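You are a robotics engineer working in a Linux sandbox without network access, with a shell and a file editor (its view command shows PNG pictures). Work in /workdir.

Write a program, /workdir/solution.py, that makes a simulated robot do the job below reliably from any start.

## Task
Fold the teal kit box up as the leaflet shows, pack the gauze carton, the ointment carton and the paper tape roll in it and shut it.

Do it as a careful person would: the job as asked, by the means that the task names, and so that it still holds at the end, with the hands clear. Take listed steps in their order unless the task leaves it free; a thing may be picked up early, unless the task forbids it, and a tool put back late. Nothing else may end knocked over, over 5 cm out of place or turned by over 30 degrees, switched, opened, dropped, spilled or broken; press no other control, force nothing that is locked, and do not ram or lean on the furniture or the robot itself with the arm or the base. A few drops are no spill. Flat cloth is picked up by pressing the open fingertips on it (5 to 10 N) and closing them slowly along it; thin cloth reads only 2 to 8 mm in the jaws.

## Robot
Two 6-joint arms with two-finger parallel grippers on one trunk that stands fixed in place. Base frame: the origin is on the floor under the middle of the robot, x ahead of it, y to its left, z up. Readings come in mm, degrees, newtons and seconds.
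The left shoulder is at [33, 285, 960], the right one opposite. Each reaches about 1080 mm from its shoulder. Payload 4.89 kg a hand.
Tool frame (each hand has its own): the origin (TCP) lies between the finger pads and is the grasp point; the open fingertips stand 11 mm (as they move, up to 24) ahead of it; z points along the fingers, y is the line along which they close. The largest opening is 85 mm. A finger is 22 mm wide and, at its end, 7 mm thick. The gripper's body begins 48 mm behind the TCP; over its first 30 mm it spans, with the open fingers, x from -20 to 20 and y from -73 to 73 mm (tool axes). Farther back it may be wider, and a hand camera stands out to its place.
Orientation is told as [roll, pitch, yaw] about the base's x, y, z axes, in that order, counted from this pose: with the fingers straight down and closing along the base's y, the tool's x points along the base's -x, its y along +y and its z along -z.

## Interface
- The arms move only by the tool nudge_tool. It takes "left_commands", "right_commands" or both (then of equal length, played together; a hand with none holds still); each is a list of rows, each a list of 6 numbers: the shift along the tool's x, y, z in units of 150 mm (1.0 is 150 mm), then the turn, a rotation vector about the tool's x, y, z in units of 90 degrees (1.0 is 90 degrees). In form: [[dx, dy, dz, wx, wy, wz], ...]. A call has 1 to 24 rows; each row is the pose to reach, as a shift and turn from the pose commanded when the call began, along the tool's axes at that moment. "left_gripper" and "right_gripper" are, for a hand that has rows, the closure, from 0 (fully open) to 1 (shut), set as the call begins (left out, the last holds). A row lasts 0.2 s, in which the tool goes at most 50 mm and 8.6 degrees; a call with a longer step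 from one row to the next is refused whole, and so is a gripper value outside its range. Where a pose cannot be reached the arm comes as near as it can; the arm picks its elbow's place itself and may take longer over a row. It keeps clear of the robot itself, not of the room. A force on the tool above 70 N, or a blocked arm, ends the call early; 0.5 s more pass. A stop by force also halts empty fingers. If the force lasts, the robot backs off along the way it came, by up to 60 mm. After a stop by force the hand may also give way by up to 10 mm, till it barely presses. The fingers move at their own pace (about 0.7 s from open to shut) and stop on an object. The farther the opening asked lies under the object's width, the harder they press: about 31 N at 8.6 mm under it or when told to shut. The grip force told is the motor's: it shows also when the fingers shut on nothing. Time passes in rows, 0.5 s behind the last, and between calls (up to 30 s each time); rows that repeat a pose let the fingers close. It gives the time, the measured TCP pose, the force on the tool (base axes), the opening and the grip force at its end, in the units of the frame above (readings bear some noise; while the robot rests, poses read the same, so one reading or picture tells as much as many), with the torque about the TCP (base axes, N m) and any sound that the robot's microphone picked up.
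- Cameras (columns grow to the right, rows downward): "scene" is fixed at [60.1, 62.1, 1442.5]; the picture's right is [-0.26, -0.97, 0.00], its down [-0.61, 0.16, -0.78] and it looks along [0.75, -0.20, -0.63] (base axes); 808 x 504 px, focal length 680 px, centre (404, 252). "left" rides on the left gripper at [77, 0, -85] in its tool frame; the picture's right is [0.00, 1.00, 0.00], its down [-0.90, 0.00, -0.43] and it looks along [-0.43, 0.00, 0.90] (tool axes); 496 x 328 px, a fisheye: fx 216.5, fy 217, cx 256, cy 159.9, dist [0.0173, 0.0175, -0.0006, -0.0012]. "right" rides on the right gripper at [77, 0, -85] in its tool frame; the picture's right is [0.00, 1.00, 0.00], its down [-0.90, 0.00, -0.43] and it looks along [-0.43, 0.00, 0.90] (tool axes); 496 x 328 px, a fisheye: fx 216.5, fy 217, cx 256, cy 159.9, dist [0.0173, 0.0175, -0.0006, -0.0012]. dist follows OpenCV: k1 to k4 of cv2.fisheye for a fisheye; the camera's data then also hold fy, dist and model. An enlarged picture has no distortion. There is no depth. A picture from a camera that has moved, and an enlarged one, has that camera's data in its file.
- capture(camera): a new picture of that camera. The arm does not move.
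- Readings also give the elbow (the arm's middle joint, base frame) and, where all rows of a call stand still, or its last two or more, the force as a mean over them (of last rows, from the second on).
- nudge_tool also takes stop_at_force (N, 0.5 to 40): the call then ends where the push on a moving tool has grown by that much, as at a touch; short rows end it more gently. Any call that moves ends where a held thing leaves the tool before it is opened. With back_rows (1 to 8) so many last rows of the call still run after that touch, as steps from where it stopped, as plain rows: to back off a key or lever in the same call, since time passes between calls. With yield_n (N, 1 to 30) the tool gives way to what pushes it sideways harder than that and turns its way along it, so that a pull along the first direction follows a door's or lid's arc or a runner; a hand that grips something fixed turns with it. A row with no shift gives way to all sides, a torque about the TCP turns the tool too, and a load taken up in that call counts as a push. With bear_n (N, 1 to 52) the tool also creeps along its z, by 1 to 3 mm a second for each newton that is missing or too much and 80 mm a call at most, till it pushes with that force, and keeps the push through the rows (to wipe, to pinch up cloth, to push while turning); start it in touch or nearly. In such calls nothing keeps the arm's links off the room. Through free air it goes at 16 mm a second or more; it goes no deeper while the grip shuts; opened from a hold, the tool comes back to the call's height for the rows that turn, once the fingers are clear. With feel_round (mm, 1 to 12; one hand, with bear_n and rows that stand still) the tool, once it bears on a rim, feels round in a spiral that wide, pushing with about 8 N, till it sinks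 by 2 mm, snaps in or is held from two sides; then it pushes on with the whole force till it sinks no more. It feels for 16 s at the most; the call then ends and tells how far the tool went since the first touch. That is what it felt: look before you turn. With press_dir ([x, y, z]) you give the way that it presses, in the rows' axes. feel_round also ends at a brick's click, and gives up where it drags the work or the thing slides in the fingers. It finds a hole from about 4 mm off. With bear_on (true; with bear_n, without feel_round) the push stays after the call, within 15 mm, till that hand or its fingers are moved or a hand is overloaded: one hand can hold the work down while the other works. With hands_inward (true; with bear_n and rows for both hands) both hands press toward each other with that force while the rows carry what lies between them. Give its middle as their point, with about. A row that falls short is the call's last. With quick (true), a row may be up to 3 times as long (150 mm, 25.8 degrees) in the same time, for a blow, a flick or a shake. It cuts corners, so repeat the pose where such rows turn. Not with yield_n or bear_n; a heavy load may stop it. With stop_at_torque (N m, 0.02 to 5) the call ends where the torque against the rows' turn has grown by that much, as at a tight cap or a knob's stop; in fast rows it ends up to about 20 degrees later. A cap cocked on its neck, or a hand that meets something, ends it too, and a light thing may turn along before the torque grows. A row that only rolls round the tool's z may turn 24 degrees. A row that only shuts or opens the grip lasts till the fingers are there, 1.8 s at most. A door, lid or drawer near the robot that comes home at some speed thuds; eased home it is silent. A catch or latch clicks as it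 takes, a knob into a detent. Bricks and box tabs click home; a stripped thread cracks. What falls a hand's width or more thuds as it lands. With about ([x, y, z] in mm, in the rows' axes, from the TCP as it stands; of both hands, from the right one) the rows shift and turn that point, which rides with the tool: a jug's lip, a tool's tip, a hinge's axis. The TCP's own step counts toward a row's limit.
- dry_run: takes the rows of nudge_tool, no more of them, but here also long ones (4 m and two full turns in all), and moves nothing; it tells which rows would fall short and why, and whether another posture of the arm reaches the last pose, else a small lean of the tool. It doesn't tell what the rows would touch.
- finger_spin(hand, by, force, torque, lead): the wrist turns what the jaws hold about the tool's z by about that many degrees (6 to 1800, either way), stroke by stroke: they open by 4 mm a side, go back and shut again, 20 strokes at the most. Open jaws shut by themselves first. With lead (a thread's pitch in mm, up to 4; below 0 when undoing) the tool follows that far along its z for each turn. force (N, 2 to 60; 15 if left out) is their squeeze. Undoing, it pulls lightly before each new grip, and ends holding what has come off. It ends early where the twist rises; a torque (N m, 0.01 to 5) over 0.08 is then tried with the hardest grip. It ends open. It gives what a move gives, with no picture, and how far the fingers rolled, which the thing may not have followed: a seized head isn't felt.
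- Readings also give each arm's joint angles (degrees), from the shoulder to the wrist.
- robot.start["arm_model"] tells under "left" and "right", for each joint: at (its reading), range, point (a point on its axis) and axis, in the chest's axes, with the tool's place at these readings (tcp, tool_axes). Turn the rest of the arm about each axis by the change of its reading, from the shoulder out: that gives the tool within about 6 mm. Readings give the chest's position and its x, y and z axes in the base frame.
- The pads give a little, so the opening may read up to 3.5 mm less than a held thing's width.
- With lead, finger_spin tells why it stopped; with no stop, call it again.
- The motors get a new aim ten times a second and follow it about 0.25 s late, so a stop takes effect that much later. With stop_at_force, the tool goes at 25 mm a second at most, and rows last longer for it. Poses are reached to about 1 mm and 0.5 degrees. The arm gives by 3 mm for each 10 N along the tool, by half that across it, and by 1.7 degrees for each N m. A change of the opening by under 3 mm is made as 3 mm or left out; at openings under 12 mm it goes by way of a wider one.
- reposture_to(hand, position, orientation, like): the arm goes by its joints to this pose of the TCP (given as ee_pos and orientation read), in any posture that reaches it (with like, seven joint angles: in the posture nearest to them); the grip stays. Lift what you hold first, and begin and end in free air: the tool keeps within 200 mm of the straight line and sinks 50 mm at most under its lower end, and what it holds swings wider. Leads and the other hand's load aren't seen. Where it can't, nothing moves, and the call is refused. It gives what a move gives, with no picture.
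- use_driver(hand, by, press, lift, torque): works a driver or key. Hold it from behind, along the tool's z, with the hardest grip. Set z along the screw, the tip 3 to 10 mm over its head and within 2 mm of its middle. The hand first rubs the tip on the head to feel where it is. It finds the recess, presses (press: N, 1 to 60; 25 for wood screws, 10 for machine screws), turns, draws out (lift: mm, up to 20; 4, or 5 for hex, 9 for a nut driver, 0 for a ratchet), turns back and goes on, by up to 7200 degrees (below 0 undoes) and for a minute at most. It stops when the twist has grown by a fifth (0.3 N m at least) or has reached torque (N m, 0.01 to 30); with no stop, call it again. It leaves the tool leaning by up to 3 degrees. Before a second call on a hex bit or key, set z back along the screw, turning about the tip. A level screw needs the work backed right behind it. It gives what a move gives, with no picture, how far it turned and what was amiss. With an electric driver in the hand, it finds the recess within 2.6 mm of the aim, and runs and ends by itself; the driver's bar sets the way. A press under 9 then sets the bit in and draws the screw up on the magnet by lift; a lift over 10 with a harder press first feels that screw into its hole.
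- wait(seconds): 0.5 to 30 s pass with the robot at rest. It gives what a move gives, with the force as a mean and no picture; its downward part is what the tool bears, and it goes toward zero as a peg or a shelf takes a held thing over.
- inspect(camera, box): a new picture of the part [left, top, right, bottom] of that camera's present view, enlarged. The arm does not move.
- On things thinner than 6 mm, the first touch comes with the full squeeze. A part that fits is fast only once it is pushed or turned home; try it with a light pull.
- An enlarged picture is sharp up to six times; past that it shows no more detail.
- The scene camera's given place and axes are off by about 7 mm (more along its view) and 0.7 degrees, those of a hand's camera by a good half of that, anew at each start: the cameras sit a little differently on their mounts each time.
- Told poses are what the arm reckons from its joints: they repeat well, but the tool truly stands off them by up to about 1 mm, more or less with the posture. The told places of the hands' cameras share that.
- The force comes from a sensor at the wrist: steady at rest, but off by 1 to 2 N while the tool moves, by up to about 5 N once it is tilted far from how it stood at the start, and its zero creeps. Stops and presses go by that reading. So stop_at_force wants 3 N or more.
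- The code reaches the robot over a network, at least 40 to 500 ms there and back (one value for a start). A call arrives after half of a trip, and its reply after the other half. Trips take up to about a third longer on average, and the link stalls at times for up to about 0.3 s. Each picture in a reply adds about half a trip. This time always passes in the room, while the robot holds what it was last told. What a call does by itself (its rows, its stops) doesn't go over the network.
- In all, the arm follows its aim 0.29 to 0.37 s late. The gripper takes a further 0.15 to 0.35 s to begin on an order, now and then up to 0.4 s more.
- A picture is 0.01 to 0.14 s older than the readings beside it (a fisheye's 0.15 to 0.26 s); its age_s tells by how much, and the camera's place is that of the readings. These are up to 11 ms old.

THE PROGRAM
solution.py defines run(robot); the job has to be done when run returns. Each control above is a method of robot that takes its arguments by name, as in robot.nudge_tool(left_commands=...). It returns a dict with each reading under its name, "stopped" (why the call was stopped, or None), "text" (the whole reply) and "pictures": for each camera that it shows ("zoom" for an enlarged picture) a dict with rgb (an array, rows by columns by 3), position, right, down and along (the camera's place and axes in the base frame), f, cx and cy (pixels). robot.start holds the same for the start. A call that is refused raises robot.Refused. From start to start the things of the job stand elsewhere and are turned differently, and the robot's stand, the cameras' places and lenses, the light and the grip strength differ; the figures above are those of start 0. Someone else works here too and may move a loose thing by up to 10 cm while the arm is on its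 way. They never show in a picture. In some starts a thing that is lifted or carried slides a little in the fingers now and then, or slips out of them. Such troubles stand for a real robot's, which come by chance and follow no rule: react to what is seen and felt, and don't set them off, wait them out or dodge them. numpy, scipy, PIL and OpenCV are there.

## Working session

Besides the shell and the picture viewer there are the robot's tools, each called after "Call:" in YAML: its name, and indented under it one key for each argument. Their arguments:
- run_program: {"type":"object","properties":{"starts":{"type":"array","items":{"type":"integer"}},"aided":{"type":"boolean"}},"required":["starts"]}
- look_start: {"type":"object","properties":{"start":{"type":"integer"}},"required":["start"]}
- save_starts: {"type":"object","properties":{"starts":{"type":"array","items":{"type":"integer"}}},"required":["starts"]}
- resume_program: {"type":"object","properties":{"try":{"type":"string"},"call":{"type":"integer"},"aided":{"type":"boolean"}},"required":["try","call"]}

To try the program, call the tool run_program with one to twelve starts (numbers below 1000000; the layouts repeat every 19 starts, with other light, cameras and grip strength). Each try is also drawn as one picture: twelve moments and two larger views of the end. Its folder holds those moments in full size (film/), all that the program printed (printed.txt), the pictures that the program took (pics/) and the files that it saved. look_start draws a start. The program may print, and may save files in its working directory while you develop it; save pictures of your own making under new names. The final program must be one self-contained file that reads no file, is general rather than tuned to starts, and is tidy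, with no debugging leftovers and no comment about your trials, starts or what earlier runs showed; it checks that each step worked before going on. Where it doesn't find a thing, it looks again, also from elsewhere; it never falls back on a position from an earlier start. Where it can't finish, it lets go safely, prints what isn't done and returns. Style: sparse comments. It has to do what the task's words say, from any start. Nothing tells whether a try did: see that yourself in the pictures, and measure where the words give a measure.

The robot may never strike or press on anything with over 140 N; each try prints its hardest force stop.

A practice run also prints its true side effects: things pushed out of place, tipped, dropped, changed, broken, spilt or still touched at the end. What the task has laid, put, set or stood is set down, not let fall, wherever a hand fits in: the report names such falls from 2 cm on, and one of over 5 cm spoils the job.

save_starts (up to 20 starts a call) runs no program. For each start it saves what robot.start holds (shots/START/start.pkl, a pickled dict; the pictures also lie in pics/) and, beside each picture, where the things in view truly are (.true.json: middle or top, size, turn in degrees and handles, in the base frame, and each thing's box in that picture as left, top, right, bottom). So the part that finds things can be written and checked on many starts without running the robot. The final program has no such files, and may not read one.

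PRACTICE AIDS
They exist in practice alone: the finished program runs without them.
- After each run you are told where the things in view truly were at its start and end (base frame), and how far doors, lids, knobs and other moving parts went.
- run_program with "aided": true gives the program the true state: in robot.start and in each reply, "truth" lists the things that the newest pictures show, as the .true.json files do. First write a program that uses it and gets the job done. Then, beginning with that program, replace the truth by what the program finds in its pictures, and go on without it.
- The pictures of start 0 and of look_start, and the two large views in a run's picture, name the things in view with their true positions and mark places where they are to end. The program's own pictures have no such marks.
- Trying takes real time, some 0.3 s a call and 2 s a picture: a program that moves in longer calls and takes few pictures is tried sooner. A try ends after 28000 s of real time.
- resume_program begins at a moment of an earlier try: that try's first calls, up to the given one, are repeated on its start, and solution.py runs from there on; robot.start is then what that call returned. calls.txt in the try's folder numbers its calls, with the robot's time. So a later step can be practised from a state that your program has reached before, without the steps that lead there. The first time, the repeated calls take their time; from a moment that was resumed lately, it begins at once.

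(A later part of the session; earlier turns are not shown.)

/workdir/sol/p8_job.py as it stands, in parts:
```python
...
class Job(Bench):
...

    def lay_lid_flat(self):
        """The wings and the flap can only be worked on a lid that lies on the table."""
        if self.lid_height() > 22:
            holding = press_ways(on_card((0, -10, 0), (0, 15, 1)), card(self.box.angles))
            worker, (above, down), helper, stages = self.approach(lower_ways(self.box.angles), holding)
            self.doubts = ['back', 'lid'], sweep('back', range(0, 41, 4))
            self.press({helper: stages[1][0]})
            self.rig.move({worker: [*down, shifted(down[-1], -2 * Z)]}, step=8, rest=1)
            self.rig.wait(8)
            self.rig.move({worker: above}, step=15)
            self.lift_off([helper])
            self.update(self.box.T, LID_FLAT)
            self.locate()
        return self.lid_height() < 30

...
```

Call:
run_program:
  starts: [37,25,33,30,32,34]
  aided: true

```text
start 37: the program ran to its end; ended at 1285 s after 592 calls; force stops 0; side effects: none; picture: runs/051_start37/film.png
truly, at the start (base frame, mm): teal kit box middle [711.0, 257.0, 741.0], turned 118.0 degrees; gauze carton middle [941.0, 173.0, 751.0], turned 136.0 degrees; teal kit box inside top [710.0, 256.0, 743.0], turned 118.0 degrees; ointment carton middle [986.0, 287.0, 750.0], turned -116.0 degrees; paper tape roll middle [323.0, 236.0, 749.0], turned 96.0 degrees; leaflet middle [665.0, 534.0, 873.0], turned -3.0 degrees; teal kit box right back ear middle [571.0, 314.0, 741.0], turned to 0.0 degrees (shut 90.0, open 0.0); teal kit box right lid wing middle [490.0, 260.0, 741.0], turned to 0.0 degrees (shut 90.0, open 0.0); teal kit box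 right side middle [658.0, 360.0, 741.0], turned to 0.0 degrees (shut 90.0, open 0.0); teal kit box left lid wing middle [588.0, 74.0, 741.0], turned to 0.0 degrees (shut 90.0, open 0.0); teal kit box back wall middle [624.0, 212.0, 741.0], turned to -0.0 degrees (shut 90.0, open 0.0); teal kit box lid middle [542.0, 168.0, 741.0], turned to -0.0 degrees (shut 90.0, open 0.0); teal kit box right front ear middle [746.0, 406.0, 741.0], turned to -0.0 degrees (shut 90.0, open 0.0); teal kit box lid flap middle [463.0, 127.0, 741.0], turned to 0.0 degrees (shut 90.0, open 0.0); teal kit box left back ear middle [678.0, 109.0, 741.0], turned to 0.0 degrees (shut 90.0, open 0.0); teal kit box front wall middle [798.0, 303.0, 741.0], turned to -0.0 degrees (shut 90.0, open 0.0)
truly, at the end (base frame, mm): teal kit box middle [580.0, 220.0, 741.0], turned -96.0 degrees; gauze carton middle [564.0, 252.0, 754.0], turned 175.0 degrees; teal kit box inside top [581.0, 219.0, 743.0], turned -96.0 degrees; ointment carton middle [628.0, 225.0, 753.0], turned -96.0 degrees; paper tape roll middle [566.0, 187.0, 752.0], turned 180.0 degrees; teal kit box wall top middle [509.0, 227.0, 790.0], turned to 82.7 degrees (shut 90.0, open 0.0); teal kit box lid flap middle [517.0, 226.0, 770.0], turned to 88.7 degrees (shut 90.0, open 0.0); teal kit box front wall middle [506.0, 227.0, 766.0], turned to 89.4 degrees (shut 90.0, open 0.0); teal kit box inner wall middle [513.0, 227.0, 767.0], turned to 96.4 degrees (shut 90.0, open 0.0); teal kit box lid middle [585.0, 219.0, 789.0], turned to 91.2 degrees (shut 90.0, open 0.0); teal kit box left lid wing middle [591.0, 303.0, 771.0], turned to 99.3 degrees (shut 90.0, open 0.0); teal kit box left side middle [589.0, 310.0, 766.0], turned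 to 90.6 degrees (shut 90.0, open 0.0); teal kit box right front ear middle [503.0, 165.0, 766.0], turned to 89.6 degrees (shut 90.0, open 0.0)
truly, parts that move: teal kit box right back ear turns from 90 (shut) to 0 (open) degrees: 0 at the start, -24.2 to 154.1 on the way, 89.5 at the end; teal kit box right lid wing turns from 90 (shut) to 0 (open) degrees: 0 at the start, 0 to 159.8 on the way, 95.4 at the end; teal kit box right side turns from 90 (shut) to 0 (open) degrees: 0 at the start, 0 to 144.8 on the way, 89.1 at the end; teal kit box left lid wing turns from 90 (shut) to 0 (open) degrees: 0 at the start, 0 to 166.2 on the way, 99.3 at the end; teal kit box back wall turns from 90 (shut) to 0 (open) degrees: -0 at the start, -0.7 to 90.6 on the way, 88.9 at the end; teal kit box lid turns from 90 (shut) to 0 (open) degrees: -0 at the start, -2.7 to 91.2 on the way, 91.2 at the end; teal kit box right front ear turns from 90 (shut) to 0 (open) degrees: -0 at the start, -24.3 to 157.1 on the way, 89.6 at the end; teal kit box lid flap turns from 90 (shut) to 0 (open) degrees: 0 at the start, 0 to 109.2 on the way, 88.7 at the end
The box is folded, packed and shut.

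start 25: the program ran to its end; ended at 1138 s after 516 calls; force stops 0; side effects: none; picture: runs/051_start25/film.png
truly, at the start (base frame, mm): teal kit box middle [658.0, 308.0, 741.0], turned -110.0 degrees; gauze carton middle [1040.0, 215.0, 751.0], turned 32.0 degrees; teal kit box inside top [660.0, 307.0, 743.0], turned -110.0 degrees; ointment carton middle [1008.0, 353.0, 750.0], turned 58.0 degrees; paper tape roll middle [430.0, 224.0, 749.0], turned -3.0 degrees; teal kit box inner wall middle [515.0, 361.0, 741.0], turned to 0.0 degrees (shut 90.0, open 0.0); teal kit box wall top middle [541.0, 351.0, 741.0], turned to -0.0 degrees (shut 90.0, open 0.0); teal kit box left front ear middle [605.0, 451.0, 741.0], turned to -0.0 degrees (shut 90.0, open 0.0); teal kit box front wall middle [566.0, 342.0, 741.0], turned to -0.0 degrees (shut 90.0, open 0.0); teal kit box right side middle [618.0, 199.0, 741.0], turned to 0.0 degrees (shut 90.0, open 0.0); leaflet middle [749.0, 594.0, 873.0], turned 1.0 degrees; teal kit box right back ear middle [710.0, 165.0, 741.0], turned to 0.0 degrees (shut 90.0, open 0.0); teal kit box right front ear middle [525.0, 234.0, 741.0], turned to -0.0 degrees (shut 90.0, open 0.0); teal kit box left side middle [699.0, 416.0, 741.0], turned to 0.0 degrees (shut 90.0, open 0.0); teal kit box right lid wing middle [804.0, 141.0, 741.0], turned to 0.0 degrees (shut 90.0, open 0.0)
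truly, at the end (base frame, mm): teal kit box middle [566.0, 188.0, 741.0], turned -90.0 degrees; gauze carton middle [1130.0, 241.0, 751.0], turned 33.0 degrees; teal kit box inside top [567.0, 188.0, 743.0], turned -90.0 degrees; ointment carton middle [1008.0, 353.0, 750.0], turned 58.0 degrees; paper tape roll middle [314.0, 380.0, 749.0], turned -63.0 degrees; teal kit box left front ear middle [495.0, 250.0, 765.0], turned to 89.6 degrees (shut 90.0, open 0.0); teal kit box wall top middle [495.0, 188.0, 790.0], turned to 84.9 degrees (shut 90.0, open 0.0); teal kit box left side middle [566.0, 280.0, 766.0], turned to 90.6 degrees (shut 90.0, open 0.0)
truly, parts that move: teal kit box inner wall turns from 90 (shut) to 0 (open) degrees: 0 at the start, 0 to 108.8 on the way, 94.2 at the end; teal kit box wall top turns from 90 (shut) to 0 (open) degrees: -0 at the start, -0 to 97.9 on the way, 84.9 at the end; teal kit box left front ear turns from 90 (shut) to 0 (open) degrees: -0 at the start, -60.5 to 152.2 on the way, 89.6 at the end; teal kit box front wall turns from 90 (shut) to 0 (open) degrees: -0 at the start, -0 to 90.6 on the way, 89.4 at the end; teal kit box right side turns from 90 (shut) to 0 (open) degrees: 0 at the start, 0 to 150.8 on the way, 90.2 at the end; teal kit box right back ear turns from 90 (shut) to 0 (open) degrees: 0 at the start, -45.2 to 152.2 on the way, 90.1 at the end; teal kit box right front ear turns from 90 (shut) to 0 (open) degrees: -0 at the start, -45.2 to 158.9 on the way, 89.6 at the end; teal kit box left side turns from 90 (shut) to 0 (open) degrees: 0 at the start, 0 to 157 on the way, 90.6 at the end
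Stopped: the arms cannot bring the gauze carton there. Not done: packing the gauze carton, packing the ointment carton, packing the paper tape roll, shutting the box.

start 33: the program ran to its end; ended at 834 s after 363 calls; force stops 0; side effects: none; picture: runs/051_start33/film.png
truly, at the start (base frame, mm): teal kit box middle [616.0, 319.0, 741.0], turned -107.0 degrees; gauze carton middle [959.0, 199.0, 751.0], turned -76.0 degrees; teal kit box inside top [618.0, 319.0, 743.0], turned -107.0 degrees; ointment carton middle [1077.0, 202.0, 750.0], turned -30.0 degrees; paper tape roll middle [368.0, 319.0, 749.0], turned -57.0 degrees; teal kit box left front ear middle [555.0, 459.0, 741.0], turned to -0.0 degrees (shut 90.0, open 0.0); teal kit box inner wall middle [470.0, 365.0, 741.0], turned to 0.0 degrees (shut 90.0, open 0.0); teal kit box wall top middle [496.0, 357.0, 741.0], turned to -0.0 degrees (shut 90.0, open 0.0); teal kit box front wall middle [522.0, 348.0, 741.0], turned to -0.0 degrees (shut 90.0, open 0.0); teal kit box left side middle [650.0, 430.0, 741.0], turned to 0.0 degrees (shut 90.0, open 0.0); leaflet middle [735.0, 595.0, 873.0], turned 1.0 degrees; teal kit box right front ear middle [486.0, 239.0, 741.0], turned to -0.0 degrees (shut 90.0, open 0.0); teal kit box right side middle [582.0, 209.0, 741.0], turned to 0.0 degrees (shut 90.0, open 0.0); teal kit box right back ear middle [675.0, 180.0, 741.0], turned to 0.0 degrees (shut 90.0, open 0.0); teal kit box left back ear middle [744.0, 400.0, 741.0], turned to 0.0 degrees (shut 90.0, open 0.0); teal kit box back wall middle [710.0, 290.0, 741.0], turned to -0.0 degrees (shut 90.0, open 0.0)
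truly, at the end (base frame, mm): teal kit box middle [584.0, 192.0, 741.0], turned -90.0 degrees; gauze carton middle [959.0, 199.0, 751.0], turned -76.0 degrees; teal kit box inside top [585.0, 192.0, 743.0], turned -90.0 degrees; ointment carton middle [1077.0, 202.0, 750.0], turned -30.0 degrees; paper tape roll middle [368.0, 319.0, 749.0], turned -57.0 degrees; teal kit box wall top middle [513.0, 192.0, 790.0], turned to 84.1 degrees (shut 90.0, open 0.0)
truly, parts that move: teal kit box left front ear turns from 90 (shut) to 0 (open) degrees: -0 at the start, -40.2 to 153.4 on the way, 89.6 at the end; teal kit box inner wall turns from 90 (shut) to 0 (open) degrees: 0 at the start, 0 to 109.2 on the way, 95 at the end; teal kit box wall top turns from 90 (shut) to 0 (open) degrees: -0 at the start, -0 to 98.6 on the way, 84.1 at the end; teal kit box front wall turns from 90 (shut) to 0 (open) degrees: -0 at the start, -0 to 90.7 on the way, 89.4 at the end; teal kit box left side turns from 90 (shut) to 0 (open) degrees: 0 at the start, 0 to 149.5 on the way, 90.1 at the end; teal kit box right front ear turns from 90 (shut) to 0 (open) degrees: -0 at the start, -49.6 to 156.1 on the way, 89.6 at the end; teal kit box right side turns from 90 (shut) to 0 (open) degrees: 0 at the start, 0 to 152 on the way, 90.5 at the end; teal kit box right back ear turns from 90 (shut) to 0 (open) degrees: 0 at the start, -49.5 to 154.6 on the way, 91.7 at the end
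Stopped: the arms cannot reach that. Not done: folding the flap panel, packing the gauze carton, packing the ointment carton, packing the paper tape roll, shutting the box.

start 30: the program ran to its end; ended at 1326 s after 506 calls; force stops 0; side effects: none; picture: runs/051_start30/film.png
truly, at the start (base frame, mm): teal kit box middle [676.0, -82.0, 741.0], turned -139.0 degrees; gauze carton middle [1066.0, -436.0, 751.0], turned 68.0 degrees; teal kit box inside top [678.0, -84.0, 743.0], turned -139.0 degrees; ointment carton middle [950.0, -343.0, 750.0], turned -176.0 degrees; paper tape roll middle [559.0, 224.0, 749.0], turned 135.0 degrees; teal kit box left front ear middle [698.0, 69.0, 741.0], turned to -0.0 degrees (shut 90.0, open 0.0); teal kit box inner wall middle [576.0, 33.0, 741.0], turned to 0.0 degrees (shut 90.0, open 0.0); teal kit box right back ear middle [653.0, -232.0, 741.0], turned to 0.0 degrees (shut 90.0, open 0.0); teal kit box wall top middle [594.0, 13.0, 741.0], turned to -0.0 degrees (shut 90.0, open 0.0); teal kit box right side middle [589.0, -158.0, 741.0], turned to 0.0 degrees (shut 90.0, open 0.0); teal kit box front wall middle [612.0, -8.0, 741.0], turned to -0.0 degrees (shut 90.0, open 0.0); teal kit box left side middle [764.0, -7.0, 741.0], turned to 0.0 degrees (shut 90.0, open 0.0); teal kit box right lid wing middle [724.0, -298.0, 741.0], turned to 0.0 degrees (shut 90.0, open 0.0); teal kit box right front ear middle [524.0, -82.0, 741.0], turned to -0.0 degrees (shut 90.0, open 0.0); leaflet middle [940.0, 34.0, 873.0], turned -45.0 degrees; teal kit box back wall middle [741.0, -157.0, 741.0], turned to -0.0 degrees (shut 90.0, open 0.0)
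truly, at the end (base frame, mm): teal kit box middle [637.0, -119.0, 741.0], turned -140.0 degrees; gauze carton middle [647.0, -85.0, 754.0], turned -143.0 degrees; teal kit box inside top [638.0, -120.0, 743.0], turned -140.0 degrees; ointment carton middle [675.0, -151.0, 753.0], turned -140.0 degrees; paper tape roll middle [610.0, -131.0, 752.0], turned -5.0 degrees
truly, parts that move: teal kit box left front ear turns from 90 (shut) to 0 (open) degrees: -0 at the start, -27.9 to 152.7 on the way, 89.6 at the end; teal kit box inner wall turns from 90 (shut) to 0 (open) degrees: 0 at the start, 0 to 108.9 on the way, 95.1 at the end; teal kit box right back ear turns from 90 (shut) to 0 (open) degrees: 0 at the start, -43.5 to 153.7 on the way, 91.5 at the end; teal kit box wall top turns from 90 (shut) to 0 (open) degrees: -0 at the start, -0 to 97.4 on the way, 84 at the end; teal kit box right side turns from 90 (shut) to 0 (open) degrees: 0 at the start, 0 to 150.3 on the way, 89.9 at the end; teal kit box front wall turns from 90 (shut) to 0 (open) degrees: -0 at the start, -0 to 90.7 on the way, 89.4 at the end; teal kit box left side turns from 90 (shut) to 0 (open) degrees: 0 at the start, 0 to 146.5 on the way, 89.4 at the end; teal kit box right lid wing turns from 90 (shut) to 0 (open) degrees: 0 at the start, 0 to 160.6 on the way, 96 at the end
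The box is folded, packed and shut.

start 32: the program ran to its end; ended at 1072 s after 491 calls; force stops 0; side effects: none; picture: runs/051_start32/film.png
truly, at the start (base frame, mm): teal kit box middle [720.0, -156.0, 741.0], turned -162.0 degrees; gauze carton middle [932.0, -473.0, 751.0], turned 27.0 degrees; teal kit box inside top [720.0, -157.0, 743.0], turned -162.0 degrees; ointment carton middle [1054.0, -425.0, 750.0], turned -90.0 degrees; paper tape roll middle [671.0, 199.0, 749.0], turned -14.0 degrees; teal kit box right back ear middle [641.0, -285.0, 741.0], turned to 0.0 degrees (shut 90.0, open 0.0); teal kit box right lid wing middle [680.0, -373.0, 741.0], turned to 0.0 degrees (shut 90.0, open 0.0); teal kit box inner wall middle [672.0, -11.0, 741.0], turned to -0.0 degrees (shut 90.0, open 0.0); teal kit box right side middle [610.0, -192.0, 741.0], turned to 0.0 degrees (shut 90.0, open 0.0); teal kit box right front ear middle [579.0, -97.0, 741.0], turned to -0.0 degrees (shut 90.0, open 0.0); teal kit box wall top middle [680.0, -36.0, 741.0], turned to -0.0 degrees (shut 90.0, open 0.0); teal kit box front wall middle [689.0, -62.0, 741.0], turned to -0.0 degrees (shut 90.0, open 0.0); teal kit box back wall middle [750.0, -249.0, 741.0], turned to -0.0 degrees (shut 90.0, open 0.0); teal kit box lid middle [779.0, -337.0, 741.0], turned to -0.0 degrees (shut 90.0, open 0.0); teal kit box lid flap middle [807.0, -421.0, 741.0], turned to 0.0 degrees (shut 90.0, open 0.0); teal kit box left front ear middle [798.0, -25.0, 741.0], turned to -0.0 degrees (shut 90.0, open 0.0)
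truly, at the end (base frame, mm): teal kit box middle [643.0, -123.0, 741.0], turned -140.0 degrees; gauze carton middle [652.0, -87.0, 754.0], turned 130.0 degrees; ointment carton middle [685.0, -151.0, 753.0], turned 40.0 degrees
truly, parts that move: teal kit box right back ear turns from 90 (shut) to 0 (open) degrees: 0 at the start, -41.5 to 153.9 on the way, 90 at the end; teal kit box right lid wing turns from 90 (shut) to 0 (open) degrees: 0 at the start, 0 to 160.6 on the way, 95.9 at the end; teal kit box inner wall turns from 90 (shut) to 0 (open) degrees: -0 at the start, -0 to 109 on the way, 95.8 at the end; teal kit box right side turns from 90 (shut) to 0 (open) degrees: 0 at the start, 0 to 149.8 on the way, 90.2 at the end; teal kit box right front ear turns from 90 (shut) to 0 (open) degrees: -0 at the start, -41.6 to 158.1 on the way, 89.6 at the end; teal kit box wall top turns from 90 (shut) to 0 (open) degrees: -0 at the start, -0 to 98.6 on the way, 83.3 at the end; teal kit box front wall turns from 90 (shut) to 0 (open) degrees: -0 at the start, -0 to 90.7 on the way, 89.4 at the end; teal kit box back wall turns from 90 (shut) to 0 (open) degrees: -0 at the start, -0 to 90.6 on the way, 87.4 at the end
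The box is folded, packed and shut.

start 34: the program ran to its end; ended at 1284 s after 532 calls; force stops 0; side effects: none; picture: runs/051_start34/film.png
truly, at the start (base frame, mm): teal kit box middle [741.0, -34.0, 741.0], turned -150.0 degrees; gauze carton middle [1009.0, -351.0, 751.0], turned -138.0 degrees; teal kit box inside top [742.0, -36.0, 743.0], turned -150.0 degrees; ointment carton middle [1107.0, -253.0, 750.0], turned -55.0 degrees; paper tape roll middle [556.0, 148.0, 749.0], turned 48.0 degrees; teal kit box inner wall middle [664.0, 98.0, 741.0], turned to -0.0 degrees (shut 90.0, open 0.0); teal kit box wall top middle [678.0, 74.0, 741.0], turned to -0.0 degrees (shut 90.0, open 0.0); teal kit box front wall middle [691.0, 51.0, 741.0], turned to -0.0 degrees (shut 90.0, open 0.0); teal kit box right front ear middle [591.0, -6.0, 741.0], turned to -0.0 degrees (shut 90.0, open 0.0); teal kit box right lid wing middle [748.0, -255.0, 741.0], turned to 0.0 degrees (shut 90.0, open 0.0); teal kit box right back ear middle [691.0, -177.0, 741.0], turned to 0.0 degrees (shut 90.0, open 0.0); teal kit box left front ear middle [790.0, 111.0, 741.0], turned to -0.0 degrees (shut 90.0, open 0.0); teal kit box right side middle [641.0, -92.0, 741.0], turned to 0.0 degrees (shut 90.0, open 0.0); teal kit box lid middle [838.0, -199.0, 741.0], turned to -0.0 degrees (shut 90.0, open 0.0); teal kit box lid flap middle [882.0, -276.0, 741.0], turned to 0.0 degrees (shut 90.0, open 0.0); teal kit box left side middle [841.0, 24.0, 741.0], turned to 0.0 degrees (shut 90.0, open 0.0)
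truly, at the end (base frame, mm): teal kit box middle [599.0, 63.0, 741.0], turned -140.0 degrees; gauze carton middle [608.0, 97.0, 754.0], turned -50.0 degrees; teal kit box inside top [600.0, 62.0, 743.0], turned -140.0 degrees; ointment carton middle [648.0, 44.0, 753.0], turned 40.0 degrees; paper tape roll middle [567.0, 50.0, 752.0], turned -93.0 degrees
truly, parts that move: teal kit box inner wall turns from 90 (shut) to 0 (open) degrees: -0 at the start, -0 to 109 on the way, 95.4 at the end; teal kit box wall top turns from 90 (shut) to 0 (open) degrees: -0 at the start, -0 to 98.6 on the way, 83.7 at the end; teal kit box front wall turns from 90 (shut) to 0 (open) degrees: -0 at the start, -0 to 90.6 on the way, 89.4 at the end; teal kit box right front ear turns from 90 (shut) to 0 (open) degrees: -0 at the start, -27.9 to 155.2 on the way, 89.6 at the end; teal kit box right lid wing turns from 90 (shut) to 0 (open) degrees: 0 at the start, 0 to 160.5 on the way, 95.9 at the end; teal kit box right back ear turns from 90 (shut) to 0 (open) degrees: 0 at the start, -27.9 to 156.8 on the way, 91.5 at the end; teal kit box left front ear turns from 90 (shut) to 0 (open) degrees: -0 at the start, -27.9 to 152.3 on the way, 89.6 at the end; teal kit box right side turns from 90 (shut) to 0 (open) degrees: 0 at the start, 0 to 146.5 on the way, 91.6 at the end
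The box is folded, packed and shut.
```

```bash
cd /workdir; python lg.py 051 2400 | sed 's/ lay_lid_flat//g; s/# [0-9]* end.*//'
```

```text
== 051_start25
plan_stations -45,-133 d 1.0 tape roll drag drag drag fside 160 83(84) drag fside 168 95(94) nside 157 89(90) ffe 156 95(80) nfe 156 95(80) 97(94) drag 95(82) 95(82) fbe 156 95(82) 97(90) nbe 156 97(90) 97(90) front 90 97(90) 44(43) top 97 97(90) 49(51) top 97 26(50) 41(40) roll_over 37(51) 89(90) 83(78) click back 90 35(36) 5(5) carry fwing 172 8(6) carry nwing 169 9(7) flap 112 9(8) gauze gauze 
    TROUBLE 505 NoWay the arms cannot bring the gauze carton there in pack shift_item _pls plan_shift
    gauze gauze 
    TROUBLE 507 NoWay the arms cannot bring the gauze carton there in pack shift_item _pls plan_shift
    gauze gauze 
    TROUBLE 509 NoWay the arms cannot bring the gauze carton there in pack shift_item _pls plan_shift
    gauze gauze 
    TROUBLE 511 NoWay the arms cannot bring the gauze carton there in pack shift_item _pls plan_shift
    gauze gauze 
    TROUBLE 513 NoWay the arms cannot bring the gauze carton there in pack shift_item _pls plan_shift
    gauze gauze 
    TROUBLE 515 NoWay the arms cannot bring the gauze carton there in pack shift_item _pls plan_shift
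    let_go 
== 051_start30
plan_stations -52 d 1.0 drag drag fside 160 88(87) nside 157 89(89) ffe 156 92(90) nfe 156 93(92) fbe 156 90(88) nbe 156 94(92) front 90 45(45) drag top 97 49(51) roll_over 45(33) 88(90) 83(77) click back 90 37(37) 6(4) fwing 172 7(6) nwing 169 7(6) flap 112 7(7) gauze ointment tape roll shut 91(88) push_in 89(93) let_go 
== 051_start32
plan_stations -129 d 1.0 drag drag drag fside 160 90(89) nside 157 88(89) ffe 156 91(90) nfe 156 96(94) fbe 156 92(92) nbe 156 93(92) front 90 45(44) top 97 53(51) roll_over 42(48) 89(90) 83(78) click back 90 36(36) 5(4) fwing 172 7(6) nwing 169 8(6) flap 112 8(7) gauze ointment tape roll shut 89(88) push_in 92(93) let_go 
== 051_start33
plan_stations -75 d 1.0 drag drag drag fside 160 90(89) nside 157 90(90) ffe 156 93(91) nfe 156 94(93) fbe 156 91(90) nbe 156 92(92) front 90 42(42) top 97 52(51) roll_over 43(50) 87(90) 83(78) click back 90 36(36) 5(4) fwing 172 8(6) carry nwing 169 9(6) flap 112 
    TROUBLE 346 NoWay the arms cannot reach that in fold approach _planned plan
    flap 112 
    TROUBLE 349 NoWay the arms cannot reach that in fold approach _planned plan
    flap 112 
    TROUBLE 352 NoWay the arms cannot reach that in fold approach _planned plan
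    flap 112 
    TROUBLE 355 NoWay the arms cannot reach that in fold approach _planned plan
    flap 112 
    TROUBLE 358 NoWay the arms cannot reach that in fold approach _planned plan
    flap 112 
    TROUBLE 361 NoWay the arms cannot reach that in fold approach _planned plan
    let_go 
== 051_start34
plan_stations -41,-217 d 1.0 tape roll drag drag drag fside 160 88(87) nside 157 87(87) ffe 156 90(89) nfe 156 97(93) fbe 156 91(91) nbe 156 93(93) front 90 43(44) top 97 [front=52(51) top=44(49) inner=7(2) nfe=97(91)] roll_over 44(49) 89(90) 83(78) click back 90 36(36) -0(3) carry fwing 172 3(4) nwing 169 4(5) flap 112 3(5) gauze ointment tape roll shut 86(88) push_in 96(94) let_go 
== 051_start37
plan_stations -121,-319,-99 d -1.0 tape roll drag drag fside 160 86(86) drag nside 157 91(91) ffe 156 93(93) nfe 156 92(92) fbe 156 93(91) nbe 156 91(90) drag front 90 44(44) top 97 49(51) top 97 21(49) 37(40) roll_over 41(50) 88(90) 83(78) click carry back 90 35(36) 3(3) carry fwing 172 4(4) carry nwing 169 4(5) flap 112 5(5) gauze ointment tape roll shut 90(89) push_in 94(91) let_go 
```

```bash
cd /workdir && wc -l sol/*.py && cat sol/p8_job.py
```

```text
   126 sol/d_hooks.py
   190 sol/p1_geom.py
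   122 sol/p2_arm.py
   251 sol/p3_view.py
   160 sol/p4_room.py
   245 sol/p5_rig.py
   413 sol/p6_ways.py
   245 sol/p7_bench.py
   532 sol/p8_job.py
  2284 total
# ---------------------------------------------------------------- the job

# How far a crease is bent at first, and the least angle at which it should come to rest.
BENDS = {'far side': 160, 'near side': 157, 'far wing': 172, 'near wing': 169, 'flap': 112, 'front': 90, 'top': 97, 'back': 90}
EAR_BEND = 156
ENOUGH = {'side': 84, 'ear': 87, 'front': 35, 'top': 35, 'back': 20, 'wing': 89, 'flap': 50}
SPRING = 0.6  # the share of a bend that stays after it has been held for a while
EARS = ('far front ear', 'near front ear', 'far back ear', 'near back ear')
TRAY_STEPS = ('far side', 'near side', *EARS, 'front', 'top', 'inner')
LID_STEPS = ('back', 'far wing', 'near wing', 'flap')
STEPS = (*TRAY_STEPS, *LID_STEPS, 'lid')
AT_REST = {'side': 90, 'ear': 93, 'front': 45, 'top': 58, 'inner': 97, 'back': 34, 'wing': 98, 'flap': 60, 'lid': 92}
LID_FLAT = {'back': 4, 'lid': 0}
SPRUNG = [dict(front=front, top=top, inner=share * top)
          for front in (0, 15, 28, 40, 46, 52) for top in (0, 20, 40, 58, 75) for share in (0.1, 0.5, 0.9)]
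AJAR = [dict(back=back, lid=lid, flap=60) for back in range(4, 90, 7) for lid in range(0, 90, 7) if lid < back + 25]
TRAY_PLACES = {
    GAUZE: [(x, y, 2 * SKIN, yaw, 0) for x in (-38, -30) for y in (-20, -10) for yaw in range(0, 360, 90)],
    OINTMENT: [(x, y, 2 * SKIN, yaw, abs(x) / 20) for x in (-22, -8, 8, 22) for y in (44, 48) for yaw in (0, 180)],
    TAPE: [(x, y, 2 * SKIN, yaw, 0) for x in (32, 40, 48) for y in (-26, -18, -10) for yaw in range(0, 360, 30)],
}


def kind(name):
    return name.split()[-1]


def ways_for(name, angles, bend=None):
    """The ways of the working and of the helping hand for the step that folds this panel."""
    bend = bend or BENDS.get(name, EAR_BEND)
    x, y = np.sign(PANELS[name].corners[0, :2])
    if name == 'lid':
        return shut_ways(angles), guide_ways(angles)
    if name != 'back':
        angles = angles | {'back': 0, 'lid': 0}
    if name in ('top', 'inner'):
        holding = press_ways(on_card((0, 25, 0), (0, 42, 1)), swept(angles | {'top': 80}, 'front', 90))
        return top_ways(angles) if name == 'top' else roll_ways(angles), holding
    if kind(name) in ('side', 'wing'):
        y = 0 if kind(name) == 'side' else 204
        worker = flip_ways(angles, name, bend, y)
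        if x < 0 and angles[name] < 45:
            return worker, seesaw_ways(angles, name, bend, y)
        spots = (0, y, 0), (-20 * x, y, 1)
    elif kind(name) == 'ear':
        worker, spots = ear_ways(angles, name, bend), ((-10 * x, -20 * y, 0), (-35 * x, -35 * y, 1.5))
    else:
        worker = lift_ways(angles, name, bend)
        spots = ((0, 215, 0), (-10, 190, 1)) if name == 'flap' else ((10, 5 * y, 0), (0, -22 * y, 1))
    return worker, press_ways(on_card(*spots), swept(angles, name, bend))


def after(name, angle=None):
    """How the hinges that a step moves stand after it, when its panel comes to rest at this or the usual angle."""
    angle = AT_REST[kind(name)] if angle is None else angle
    pushed_back = min(0, 3.3 * (83 - angle))
    more = {'side': dict.fromkeys(family(name)[1:], pushed_back),
            'top': {'front': 52, 'inner': 14},
            'inner': dict.fromkeys(('front', 'near side', 'far side', *EARS[:2]), 90) | {'top': 83},
            'lid': {'back': 88, 'flap': 87}}
    return {name: angle} | more.get(kind(name), {})


class Job(Bench):
    def __init__(self, robot):
        super().__init__(robot)
        self.stations, self.coming = {}, []
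        self.bends = BENDS | dict.fromkeys(EARS, EAR_BEND)

    def station(self, along, direction):
        """The box's pose at a place along the table's edge, with its lid away from the robot or toward it."""
        return self.table @ frame(np.diag([1, direction, 1]), (-EDGE, along, 0))

    def direction(self, T):
        return np.sign(T[:3, 1] @ self.table[:3, 1])

    def along(self, T):
        return apply(np.linalg.inv(self.table), T[:3, 3])[1]

    def step_costs(self, name, angles, direction, places):
        """How hard a step is at and around each of these places."""
        ways, walls = ways_for(name, angles), self.walls()[:4]
        costs = np.full(len(places), NEVER)
        for k, along in enumerate(places):
            T = self.station(along, direction)
            low, high = np.sort(apply(np.linalg.inv(self.table) @ T, [-177 * Y, 300 * Y])[:, 1])
            if low > self.ends[0] - 50 and high < self.ends[1] - 15:
                costs[k] = choose(T, walls, *ways, keep=40)[0] + 2 * len(self.in_the_way([T]))
        if costs.min() >= NEVER:
            raise NoWay(f'no place on the table suits the step for the {name}')
        padded = np.pad(np.minimum(costs, costs.min() + 40), 1, constant_values=costs.min() + 40)
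        return np.convolve(padded, [0.3, 0.4, 0.3], 'valid') + NEVER * (costs >= NEVER)

    def plan_stations(self):
        """For each step, the place along the edge where the arms do it easily, with few moves in between."""
        places = np.arange(self.ends[0] + 100, self.ends[1] - 180, 22.0)
        moving = 14 * (places[:, None] != places) + np.abs(places[:, None] - places) / 60
        totals, angles, choices = np.abs(places - self.along(self.box.T)) / 60, Box(np.eye(4)).angles, []
        for name in STEPS:
            direction = self.direction(self.box.T) if name in TRAY_STEPS else 1
            choices.append((name, direction, (totals + moving).argmin(1)))
            totals = (totals + moving).min(1) + self.step_costs(name, angles, direction, places)
            angles = angles | after(name) | (LID_FLAT if name in LID_STEPS else {})
        best = totals.argmin()
        for name, direction, came_from in reversed(choices):
            self.stations[name], best = self.station(places[best], direction), came_from[best]
        stops = [self.box.T] + [self.stations[name] for name in STEPS]
        self.coming = [T for start, goal in zip(stops, stops[1:]) if not np.allclose(start, goal)
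                       for T in self.way_between(start, goal)]

    def way_between(self, start, goal):
        """The box's poses from one place to another; it turns round with its lid toward the leaflet."""
        inverse, middle = np.linalg.inv(self.table), 113 * Y
        first, last = inverse @ start, inverse @ goal
        turn = wrap(heading(first[:3, 1]) - heading(last[:3, 1]) - 60) + 60
        inward = apply(inverse, self.leaflet[:3, 3])[0] + 235 + EDGE
        poses = []
        for t in np.linspace(0, 1, 8 + int(abs(turn) / 10))[1:]:
            bulge = np.sin(np.radians((1 - t) * turn)) - (1 - t) * np.sin(np.radians(turn))
            place = (1 - t) * apply(first, middle) + t * apply(last, middle) + inward * bulge * X
            poses.append(self.table @ frame(rot((1 - t) * turn * Z) @ last[:3, :3], place) @ frame(p=-middle))
        return poses

    def room_at(self, points, poses):
        """How far points of the table stay from the flat blank at these poses."""
        return clearance(np.asarray(points)[:, None], np.zeros(1), [b for T in poses for b in moved_blocks(T, card({}))])

    def in_the_way(self, poses, margin=30.0):
        inside = self.lying_on('base') if self.is_rolled() else ()
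        return [name for name, pose in self.seen().items() if name not in inside
                and self.room_at(apply(pose, item_balls(name)[:, :3] * [1, 1, 0]), poses).min() < 10 + margin]

    def clear_way(self, poses):
        """Sets aside the items that the box would meet at these poses."""
        for name in self.in_the_way(poses, margin=15):
            self.sight(name)
            if name in self.in_the_way(poses, margin=15):
                self.shift_item(name, self.free_places(name, poses + self.coming))

    def is_at(self, goal, across, along):
        """Whether the box is that near to this pose, across the table's edge and along it."""
        marks = [(0, -130, 0), (0, 290, 0)]
        off = (apply(self.box.T, marks) - apply(goal, marks)) @ self.table[:3, :2]
        return (np.abs(off) < (across, along)).all()

    def slide(self, goal):
        """Brings the box to this pose, unless it is near enough."""
        if np.linalg.det(goal @ self.box.T) < 0:
            self.box = self.box.mirrored()
        if self.is_at(goal, 7, 16):
            return
        for _ in range(12):
            poses = self.way_between(self.box.T, goal)
            self.clear_way(poses)
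            if self.is_rolled():
                self.carry(poses)
            else:
                self.drag(goal)
            if self.is_at(goal, 4.5, 12):
                return
        raise Failed('the box could not be slid to its place')

    def drag(self, goal):
        """Slides the blank toward this pose with a finger on its base and one on its lid."""
        distance, angle = gap(self.box.T, goal)
        share = min(1.1, 110 / max(distance, 1), 22 / max(angle, 1))
        strokes = [blend(np.eye(4), np.linalg.inv(self.box.T) @ goal, t * share) for t in np.linspace(0, 1, 6)[1:]]
        ways = []
        for y, inward in ((-40, 40), (232, -40)):
            spots = [(x, y + d, abs(x) / 15 + abs(d) / 15) for x in (0, -35, -70) for d in (0, inward)
                     if apply(np.linalg.inv(self.table) @ self.box.T, (x, y + d, 0))[0] < -20]
            if not spots:
                raise NoWay('the blank hangs too far over the edge')
            ways.append(press_ways(on_card(*spots[:2]), card(self.box.angles), strokes=strokes))
        first, first_stages, second, second_stages = self.approach(*ways)
        stages = {first: first_stages, second: second_stages}
        depths = self.press({h: s[1][0] for h, s in stages.items()}, force=10)
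        self.rig.move({h: [shifted(pose, -depths[h] * Z) for pose in s[2]] for h, s in stages.items()}, step=8, rest=2)
        self.lift_off(HANDS)
        self.update(self.box.T @ blend(np.eye(4), strokes[-1], 0.9))
        self.locate()

    def carry(self, poses):
        """Slides the tray by its front wall through these poses, or through the first of them that are in reach."""
        rig = self.rig
        for count in (len(poses), len(poses) * 2 // 3, len(poses) // 3):
            motions = [np.linalg.inv(self.box.T) @ T for T in poses[:count]]
            ways = carry_ways(motions)
            if choose(self.box.T, self.walls(), ways)[1]:
                break
        hand, (_, down, way) = self.approach(ways)
        rig.move({hand: down}, step=14, rest=2)
        rig.grip(hand, 4)
        rig.move({hand: way}, step=12, turn=4, rest=2)
        rig.grip(hand, 35)
        self.lift_off([hand])
        self.update(self.box.T @ motions[-1])
        self.locate()

    def stands(self, name):
        return self.box.angles[name] >= ENOUGH[kind(name)]

    def crease(self, name):
        """Bends a panel past its angle and holds it there, so that it springs back to where it should stand."""
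        if not self.stands(name):
            self.fold(name, self.bends[name], hold=10)
            missing = AT_REST[kind(name)] - self.box.angles[name]
            if 0 < missing < 20:
                self.bends[name] = min(self.bends[name] + min(missing / SPRING, 8), 174)
        return self.stands(name)

    def raise_wall(self, name):
        if not self.stands(name):
            self.fold(name, self.bends[name])
        return self.stands(name)

    def fold(self, name, bend, hold=0):
        """One hand holds the box down while the other bends a panel and lets it go again."""
        rig, angles = self.rig, self.box.angles
        ways = ways_for(name, angles, bend)
        worker, (_, outside, start, up, back, out), helper, stages = self.approach(*ways)
        hinges = [*after(name), 'back'] if name in LID_STEPS else list(after(name))
        guesses = [after(name, a) for a in np.arange(angles[name], AT_REST[kind(name)] + 12, 4)]
        self.doubts = hinges, SPRUNG if name in family('front') else guesses
        if ways[1].opening:
            _, down, tilted, flat, off = stages
            rig.move({helper: down}, rest=1)
            rig.move({helper: tilted, worker: outside}, turn=3, rest=1)
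            rig.move({worker: start}, step=8, rest=1)
            rig.move({helper: flat}, turn=3, rest=1)
        else:
            self.press({helper: stages[1][0]})
            rig.move({worker: outside}, step=18, rest=1)
            rig.move({worker: start})
            off = stages[0]
        rig.move({worker: up}, step=6, rest=1)
        if hold:
            rig.wait(hold)
        rig.move({worker: back})
        rig.move({worker: out}, step=15)
        rig.move({helper: off}, step=15, rest=2)
        rig.trail = []
        self.update(self.box.T, after(name))
        self.locate()

    def lay_lid_flat(self):
        """The wings and the flap can only be worked on a lid that lies on the table."""
        if self.lid_height() > 22:
            holding = press_ways(on_card((0, -10, 0), (0, 15, 1)), card(self.box.angles))
            worker, (above, down), helper, stages = self.approach(lower_ways(self.box.angles), holding)
            self.doubts = ['back', 'lid'], sweep('back', range(0, 41, 4))
            self.press({helper: stages[1][0]})
            self.rig.move({worker: [*down, shifted(down[-1], -2 * Z)]}, step=8, rest=1)
            self.rig.wait(8)
            self.rig.move({worker: above}, step=15)
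            self.lift_off([helper])
            self.update(self.box.T, LID_FLAT)
            self.locate()
        return self.lid_height() < 30

    def lid_height(self):
        return apply(panel_frame('lid', self.box.angles), 204 * Y)[2]

    def roll_over(self):
        """Rolls the inner wall over the ears and presses its tabs into their slots."""
        rig = self.rig
        if not (self.stands('front') and self.stands('top')):
            self.fold_panel('front')
            self.fold_panel('top')
            self.slide(self.stations['inner'])
        if not self.is_rolled():
            worker, (_, upright, down, out), helper, stages = self.approach(*ways_for('inner', self.box.angles))
            self.doubts = ['front'], [*SPRUNG, after('inner')]
            self.press({helper: stages[1][0]})
            rig.move({worker: upright[0]}, step=18, rest=1)
            rig.move({worker: upright}, step=6)
            for pose, (opening, _, _) in zip(down, ROLL_ARC):
                rig.move({worker: pose}, step=3, rest=1 if opening > 20 else 3, grip={worker: opening})
            rig.move({worker: out[0]}, rest=3, grip={worker: 30})
            rig.move({worker: out})
            rig.move({helper: stages[0]}, step=15, rest=2)
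            rig.trail = []
            self.update(self.box.T, after('inner'))
            self.locate()
        for x, force in ((0, 18), (-45, 22), (20, 26), (0, 34)):
            if self.is_rolled() and rig.heard.count('click') < 2:
                hand, (_, touch, _) = self.approach(press_ways([(x, -70.5, WALL_TOP, 0)], card(self.box.angles), most=8))
                self.doubts = (), SPRUNG
                self.press({hand: touch[0]}, force)
                self.lift_off([hand])
                self.locate()
        return self.is_rolled()

    def is_rolled(self):
        return self.box.angles['front'] > 80 and self.box.angles['inner'] > 70

    def free_places(self, name, poses):
        """Places on the table, in its axes, that are well clear of the box at these poses and of the other things."""
        spots = grid(np.arange(-470, -50, 30), np.arange(self.ends[0] + 70, self.ends[1] - 70, 30), [0])
        points = apply(self.table, spots)
        reach = np.min([np.linalg.norm((points - ARM_BASE * MIRROR[h])[:, :2], axis=1) for h in HANDS], 0)
        room = np.minimum(self.room_at(points, poses) - 30,
                          clearance(points[:, None] + 5 * Z, np.zeros(1), self.walls(but=name))) - SIZES[name][0] / 2
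        costs = (strain(room - 10, 70) + np.maximum(reach - 780, 0) / 10
                 + np.linalg.norm(points - self.items[name][:3, 3], axis=1) / 100)
        return [(*spots[k], yaw, costs[k]) for k in np.argsort(costs)[:16] if costs[k] < NEVER for yaw in range(0, 360, 30)]

    def plan_shift(self, name, T, places, blocks):
        """The easiest way to take an item to one of the places: its grasp, the hand, and the two parts of the move."""
        pose, walls, best = self.items[name], self.walls(but=name), (NEVER, None)
        near = moved_blocks(np.linalg.inv(pose) @ self.box.T, card(self.box.angles))
        tall = [b for b in near if b[0][2, 3] + np.abs(b[0][2, :3]) @ b[1] > 8]
        for grasp in grasps(name) if places else ():
            cost = abs(grasp.lean) / 8
            if cost >= best[0]:
                continue
            take, put = grasp.taking(tall), grasp.putting(places, blocks)
            for hand in HANDS:
                taken = choose(pose, walls, take, hands=[hand])
                placed = choose(T, walls[:4] if blocks else walls, put, hands=[hand]) if taken[1] else taken
                total = cost + taken[0] + placed[0]
                if total < best[0]:
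                    best = total, (grasp, hand, (take, taken[2]), (put, placed[2]))
        if best[1] is None:
            raise NoWay(f'the arms cannot bring the {name} there')
        return best[1]

    def shift_item(self, name, places, blocks=()):
        """Picks an item up and sets it down at one of the places (x, y, z, yaw, cost). These are in the table's axes,
        or in the box's where there are blocks to keep clear of."""
        rig = self.rig

        def axes():
            return self.box.T if blocks else self.table

        for _ in range(6):
            grasp, hand, (take, taking), (put, putting) = self.plan_shift(name, axes(), places, blocks)
            before = self.items[name]
            rig.travel({hand: in_room(before, take.make(*taking)[0][0])}, self.obstacles(), {hand: take.opening})
            arrived = rig.target[hand]
            self.sight(name)
            if max(gap(before, self.items[name])) > 12 or max(gap(arrived, rig.target[hand])) > 1:
                continue
            before, (above, down, up) = self.items[name], put.make(*putting)
            try:
                self.take(hand, grasp, *(in_room(before, stage) for stage in take.make(*taking)[1:]))
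                self.items[name] = None
                rig.travel({hand: in_room(axes(), above[0])}, self.obstacles(), step=25)
                if blocks:
                    self.confirm()
                    rig.travel({hand: in_room(axes(), above[0])}, self.obstacles(), step=25)
                self.put(hand, grasp, in_room(axes(), down), in_room(axes(), up))
            except Slipped:
                self.items[name] = frame(before[:3, :3], [*rig.pose(hand)[:2, 3], before[2, 3]])
                rig.load[hand] = ()
                rig.grip(hand, max(rig.opening[hand], grasp.width + 8))
                self.lift_off([hand])
                self.locate()
                self.sight(name)
                continue
            except Failed:
                self.items[name] = before
                raise
            self.items[name] = in_room(axes(), frame(rot(putting[3] * Z), putting[:3]))
            self.locate()
            return self.sight(name)
        raise Failed(f'the {name} could not be moved')

    def take(self, hand, grasp, down, up):
        rig = self.rig
        rig.move({hand: down[:2]}, step=15, rest=1)
        if rig.move({hand: down[2]}, step=5, stop_at_force=6):
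            raise Slipped('the fingers met something on their way down')
        for opening in (grasp.width + 6, *np.arange(grasp.width - 5.5, grasp.width - 14, -3.5)):
            rig.grip(hand, opening)
            if rig.squeeze(hand) > 7 and opening < grasp.width:
                break
        rig.load[hand] = grasp.load
        rig.move({hand: up}, step=10, rest=2)
        rig.check_grip(hand)

    def put(self, hand, grasp, down, up):
        rig = self.rig
        rig.check_grip(hand)
        if not rig.move({hand: down[1]}, step=5, stop_at_force=6):
            rig.move({hand: shifted(down[2], -1.5 * Z)}, step=2.5, stop_at_force=4)
        if rig.pose(hand)[2, 3] > down[2][2, 3] + 14:
            raise Failed(f'the {grasp.name} met something on its way down')
        rig.load[hand] = ()
        rig.grip(hand, grasp.width + 8)
        rig.trail = []
        rig.move({hand: up}, step=12, rest=2)
        rig.trail = []

    def packed(self, name):
        """Whether an item lies in the tray, clear of the places that the lid's wings and flap will take."""
        rim = apply(np.linalg.inv(self.box.T) @ self.items[name], item_balls(name)[:, :3])
        return (np.abs(rim[:, 0]).max() + 10 < 80) and rim[:, 1].min() - 10 > -58 and rim[:, 1].max() + 10 < 72

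    def pack(self, name):
        if self.items[name] is None:
            self.sight(name)
        if not self.packed(name):
            others = [item_block(n, np.linalg.inv(self.box.T) @ pose, 1) for n, pose in self.seen().items() if n != name]
            blocks = others + card(self.box.angles, [n for n in NAMES if n not in ('base', 'back', 'lid')])
            try:
                self.shift_item(name, TRAY_PLACES[name], blocks)
            except NoWay:
                self.rig.draw_back()
                lid = [(x, 190, 2 * SKIN, yaw, 0) for x in (-20, 0, 20) for yaw in range(0, 360, 30)]
                self.shift_item(name, lid, blocks)
        return self.packed(name)

    def shut(self):
        rig = self.rig
        ways = ways_for('lid', self.box.angles)
        pusher, (_, under, up, over, flap_in, home, out), guide, (_, hold, leaning, upright, off) = self.approach(*ways)
        self.doubts = ['lid', 'back'], AJAR
        depth = self.press({guide: hold[0]})[guide]
        leaning, upright = ([shifted(pose, -depth * Z) for pose in stage] for stage in (leaning, upright))
        rig.move({pusher: under[0]}, step=18, rest=1)
        rig.move({pusher: under[1]})
        rig.move({pusher: up}, step=12)
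        rig.move({pusher: over, guide: leaning}, rest=1)
        rig.move({pusher: flap_in, guide: upright}, step=4, turn=3, rest=1)
        rig.move({guide: off}, step=6)
        rig.move({pusher: home}, step=4, rest=2)
        rig.move({pusher: out}, step=6, rest=2)
        rig.trail = []
        self.update(self.box.T, after('lid'))
        self.locate()
        return self.is_shut()

    def is_shut(self):
        return self.box.angles['back'] > 82 and self.box.angles['back'] + self.box.angles['lid'] > 176

    def push_in(self):
        """Pushes the shut box all the way onto the table."""
        distance = self.overhang() + 25
        if distance > 15:
            hand, (_, down, way, off) = self.approach(push_ways(distance))
            self.rig.move({hand: down}, step=15, rest=1)
            self.rig.move({hand: way}, step=6, rest=1)
            self.rig.move({hand: off})
            self.lift_off([hand])
            self.update(self.box.T @ frame(p=-distance * X))
            self.doubts = ['lid'], sweep('lid', range(50, 86, 7))
            self.locate()
        return self.overhang() < 0

    def overhang(self):
        return apply(np.linalg.inv(self.table), self.box.corners(['base']))[:, 0].max()

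    def persist(self, action, *names, station=None):
        """Tries a step till it has worked. After trouble the hands draw back and the box is looked for again."""
        trouble, self.shunned = None, []
        for _ in range(6):
            try:
                self.chosen = []
                if trouble:
                    self.rig.draw_back()
                    self.locate()
                trouble = None
                if station:
                    self.slide(self.stations[station])
                if action(*names):
                    return
            except Failed as error:
                trouble = error
                self.shunned += self.chosen
                self.note_trouble(error)
        raise trouble or Failed('it did not come out as it should')

    def note_trouble(self, error):
        pass

    def prepare(self):
        self.survey()
        self.plan_stations()
        self.persist(lambda: self.clear_way(self.coming) or True)

    def fold_panel(self, name):
        if name == 'inner':
            self.persist(self.roll_over, station=name)
        elif name in ('front', 'top', 'back'):
            self.persist(self.raise_wall, name, station=name)
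        else:
            self.persist(self.crease, name, station=name)
        if name in LID_STEPS:
            self.persist(self.lay_lid_flat)

    def put_in(self, name):
        self.persist(self.pack, name, station='lid')

    def close(self):
        for name in SIZES:
            self.sight(name)
            self.put_in(name)
        if not all(map(self.packed, SIZES)):
            raise Failed('not all items lie in the tray')
        self.persist(self.shut, station='lid')
        self.persist(self.push_in)
        if not self.is_shut():
            raise Failed('the lid has come up again')

    def let_go(self):
        """Takes both hands well clear of the box."""
        self.rig.draw_back()
        if self.leaflet is not None:
            self.park(HANDS)


def run(robot):
    job = Job(robot)
    steps = [('finding the things', job.prepare)]
    steps += [(f'folding the {name} panel', job.fold_panel, name) for name in STEPS[:-1]]
    steps += [(f'packing the {name}', job.put_in, name) for name in SIZES]
    steps += [('shutting the box', job.close)]
    try:
        while steps:
            _, action, *names = steps[0]
            action(*names)
            steps.pop(0)
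        print('The box is folded, packed and shut.')
    except (Failed, robot.Refused) as trouble:
        print(f"Stopped: {trouble}. Not done: {', '.join(step[0] for step in steps)}.")
    try:
        job.let_go()
    except (Failed, robot.Refused) as trouble:
        print(f'The hands could not go to rest: {trouble}.')
```

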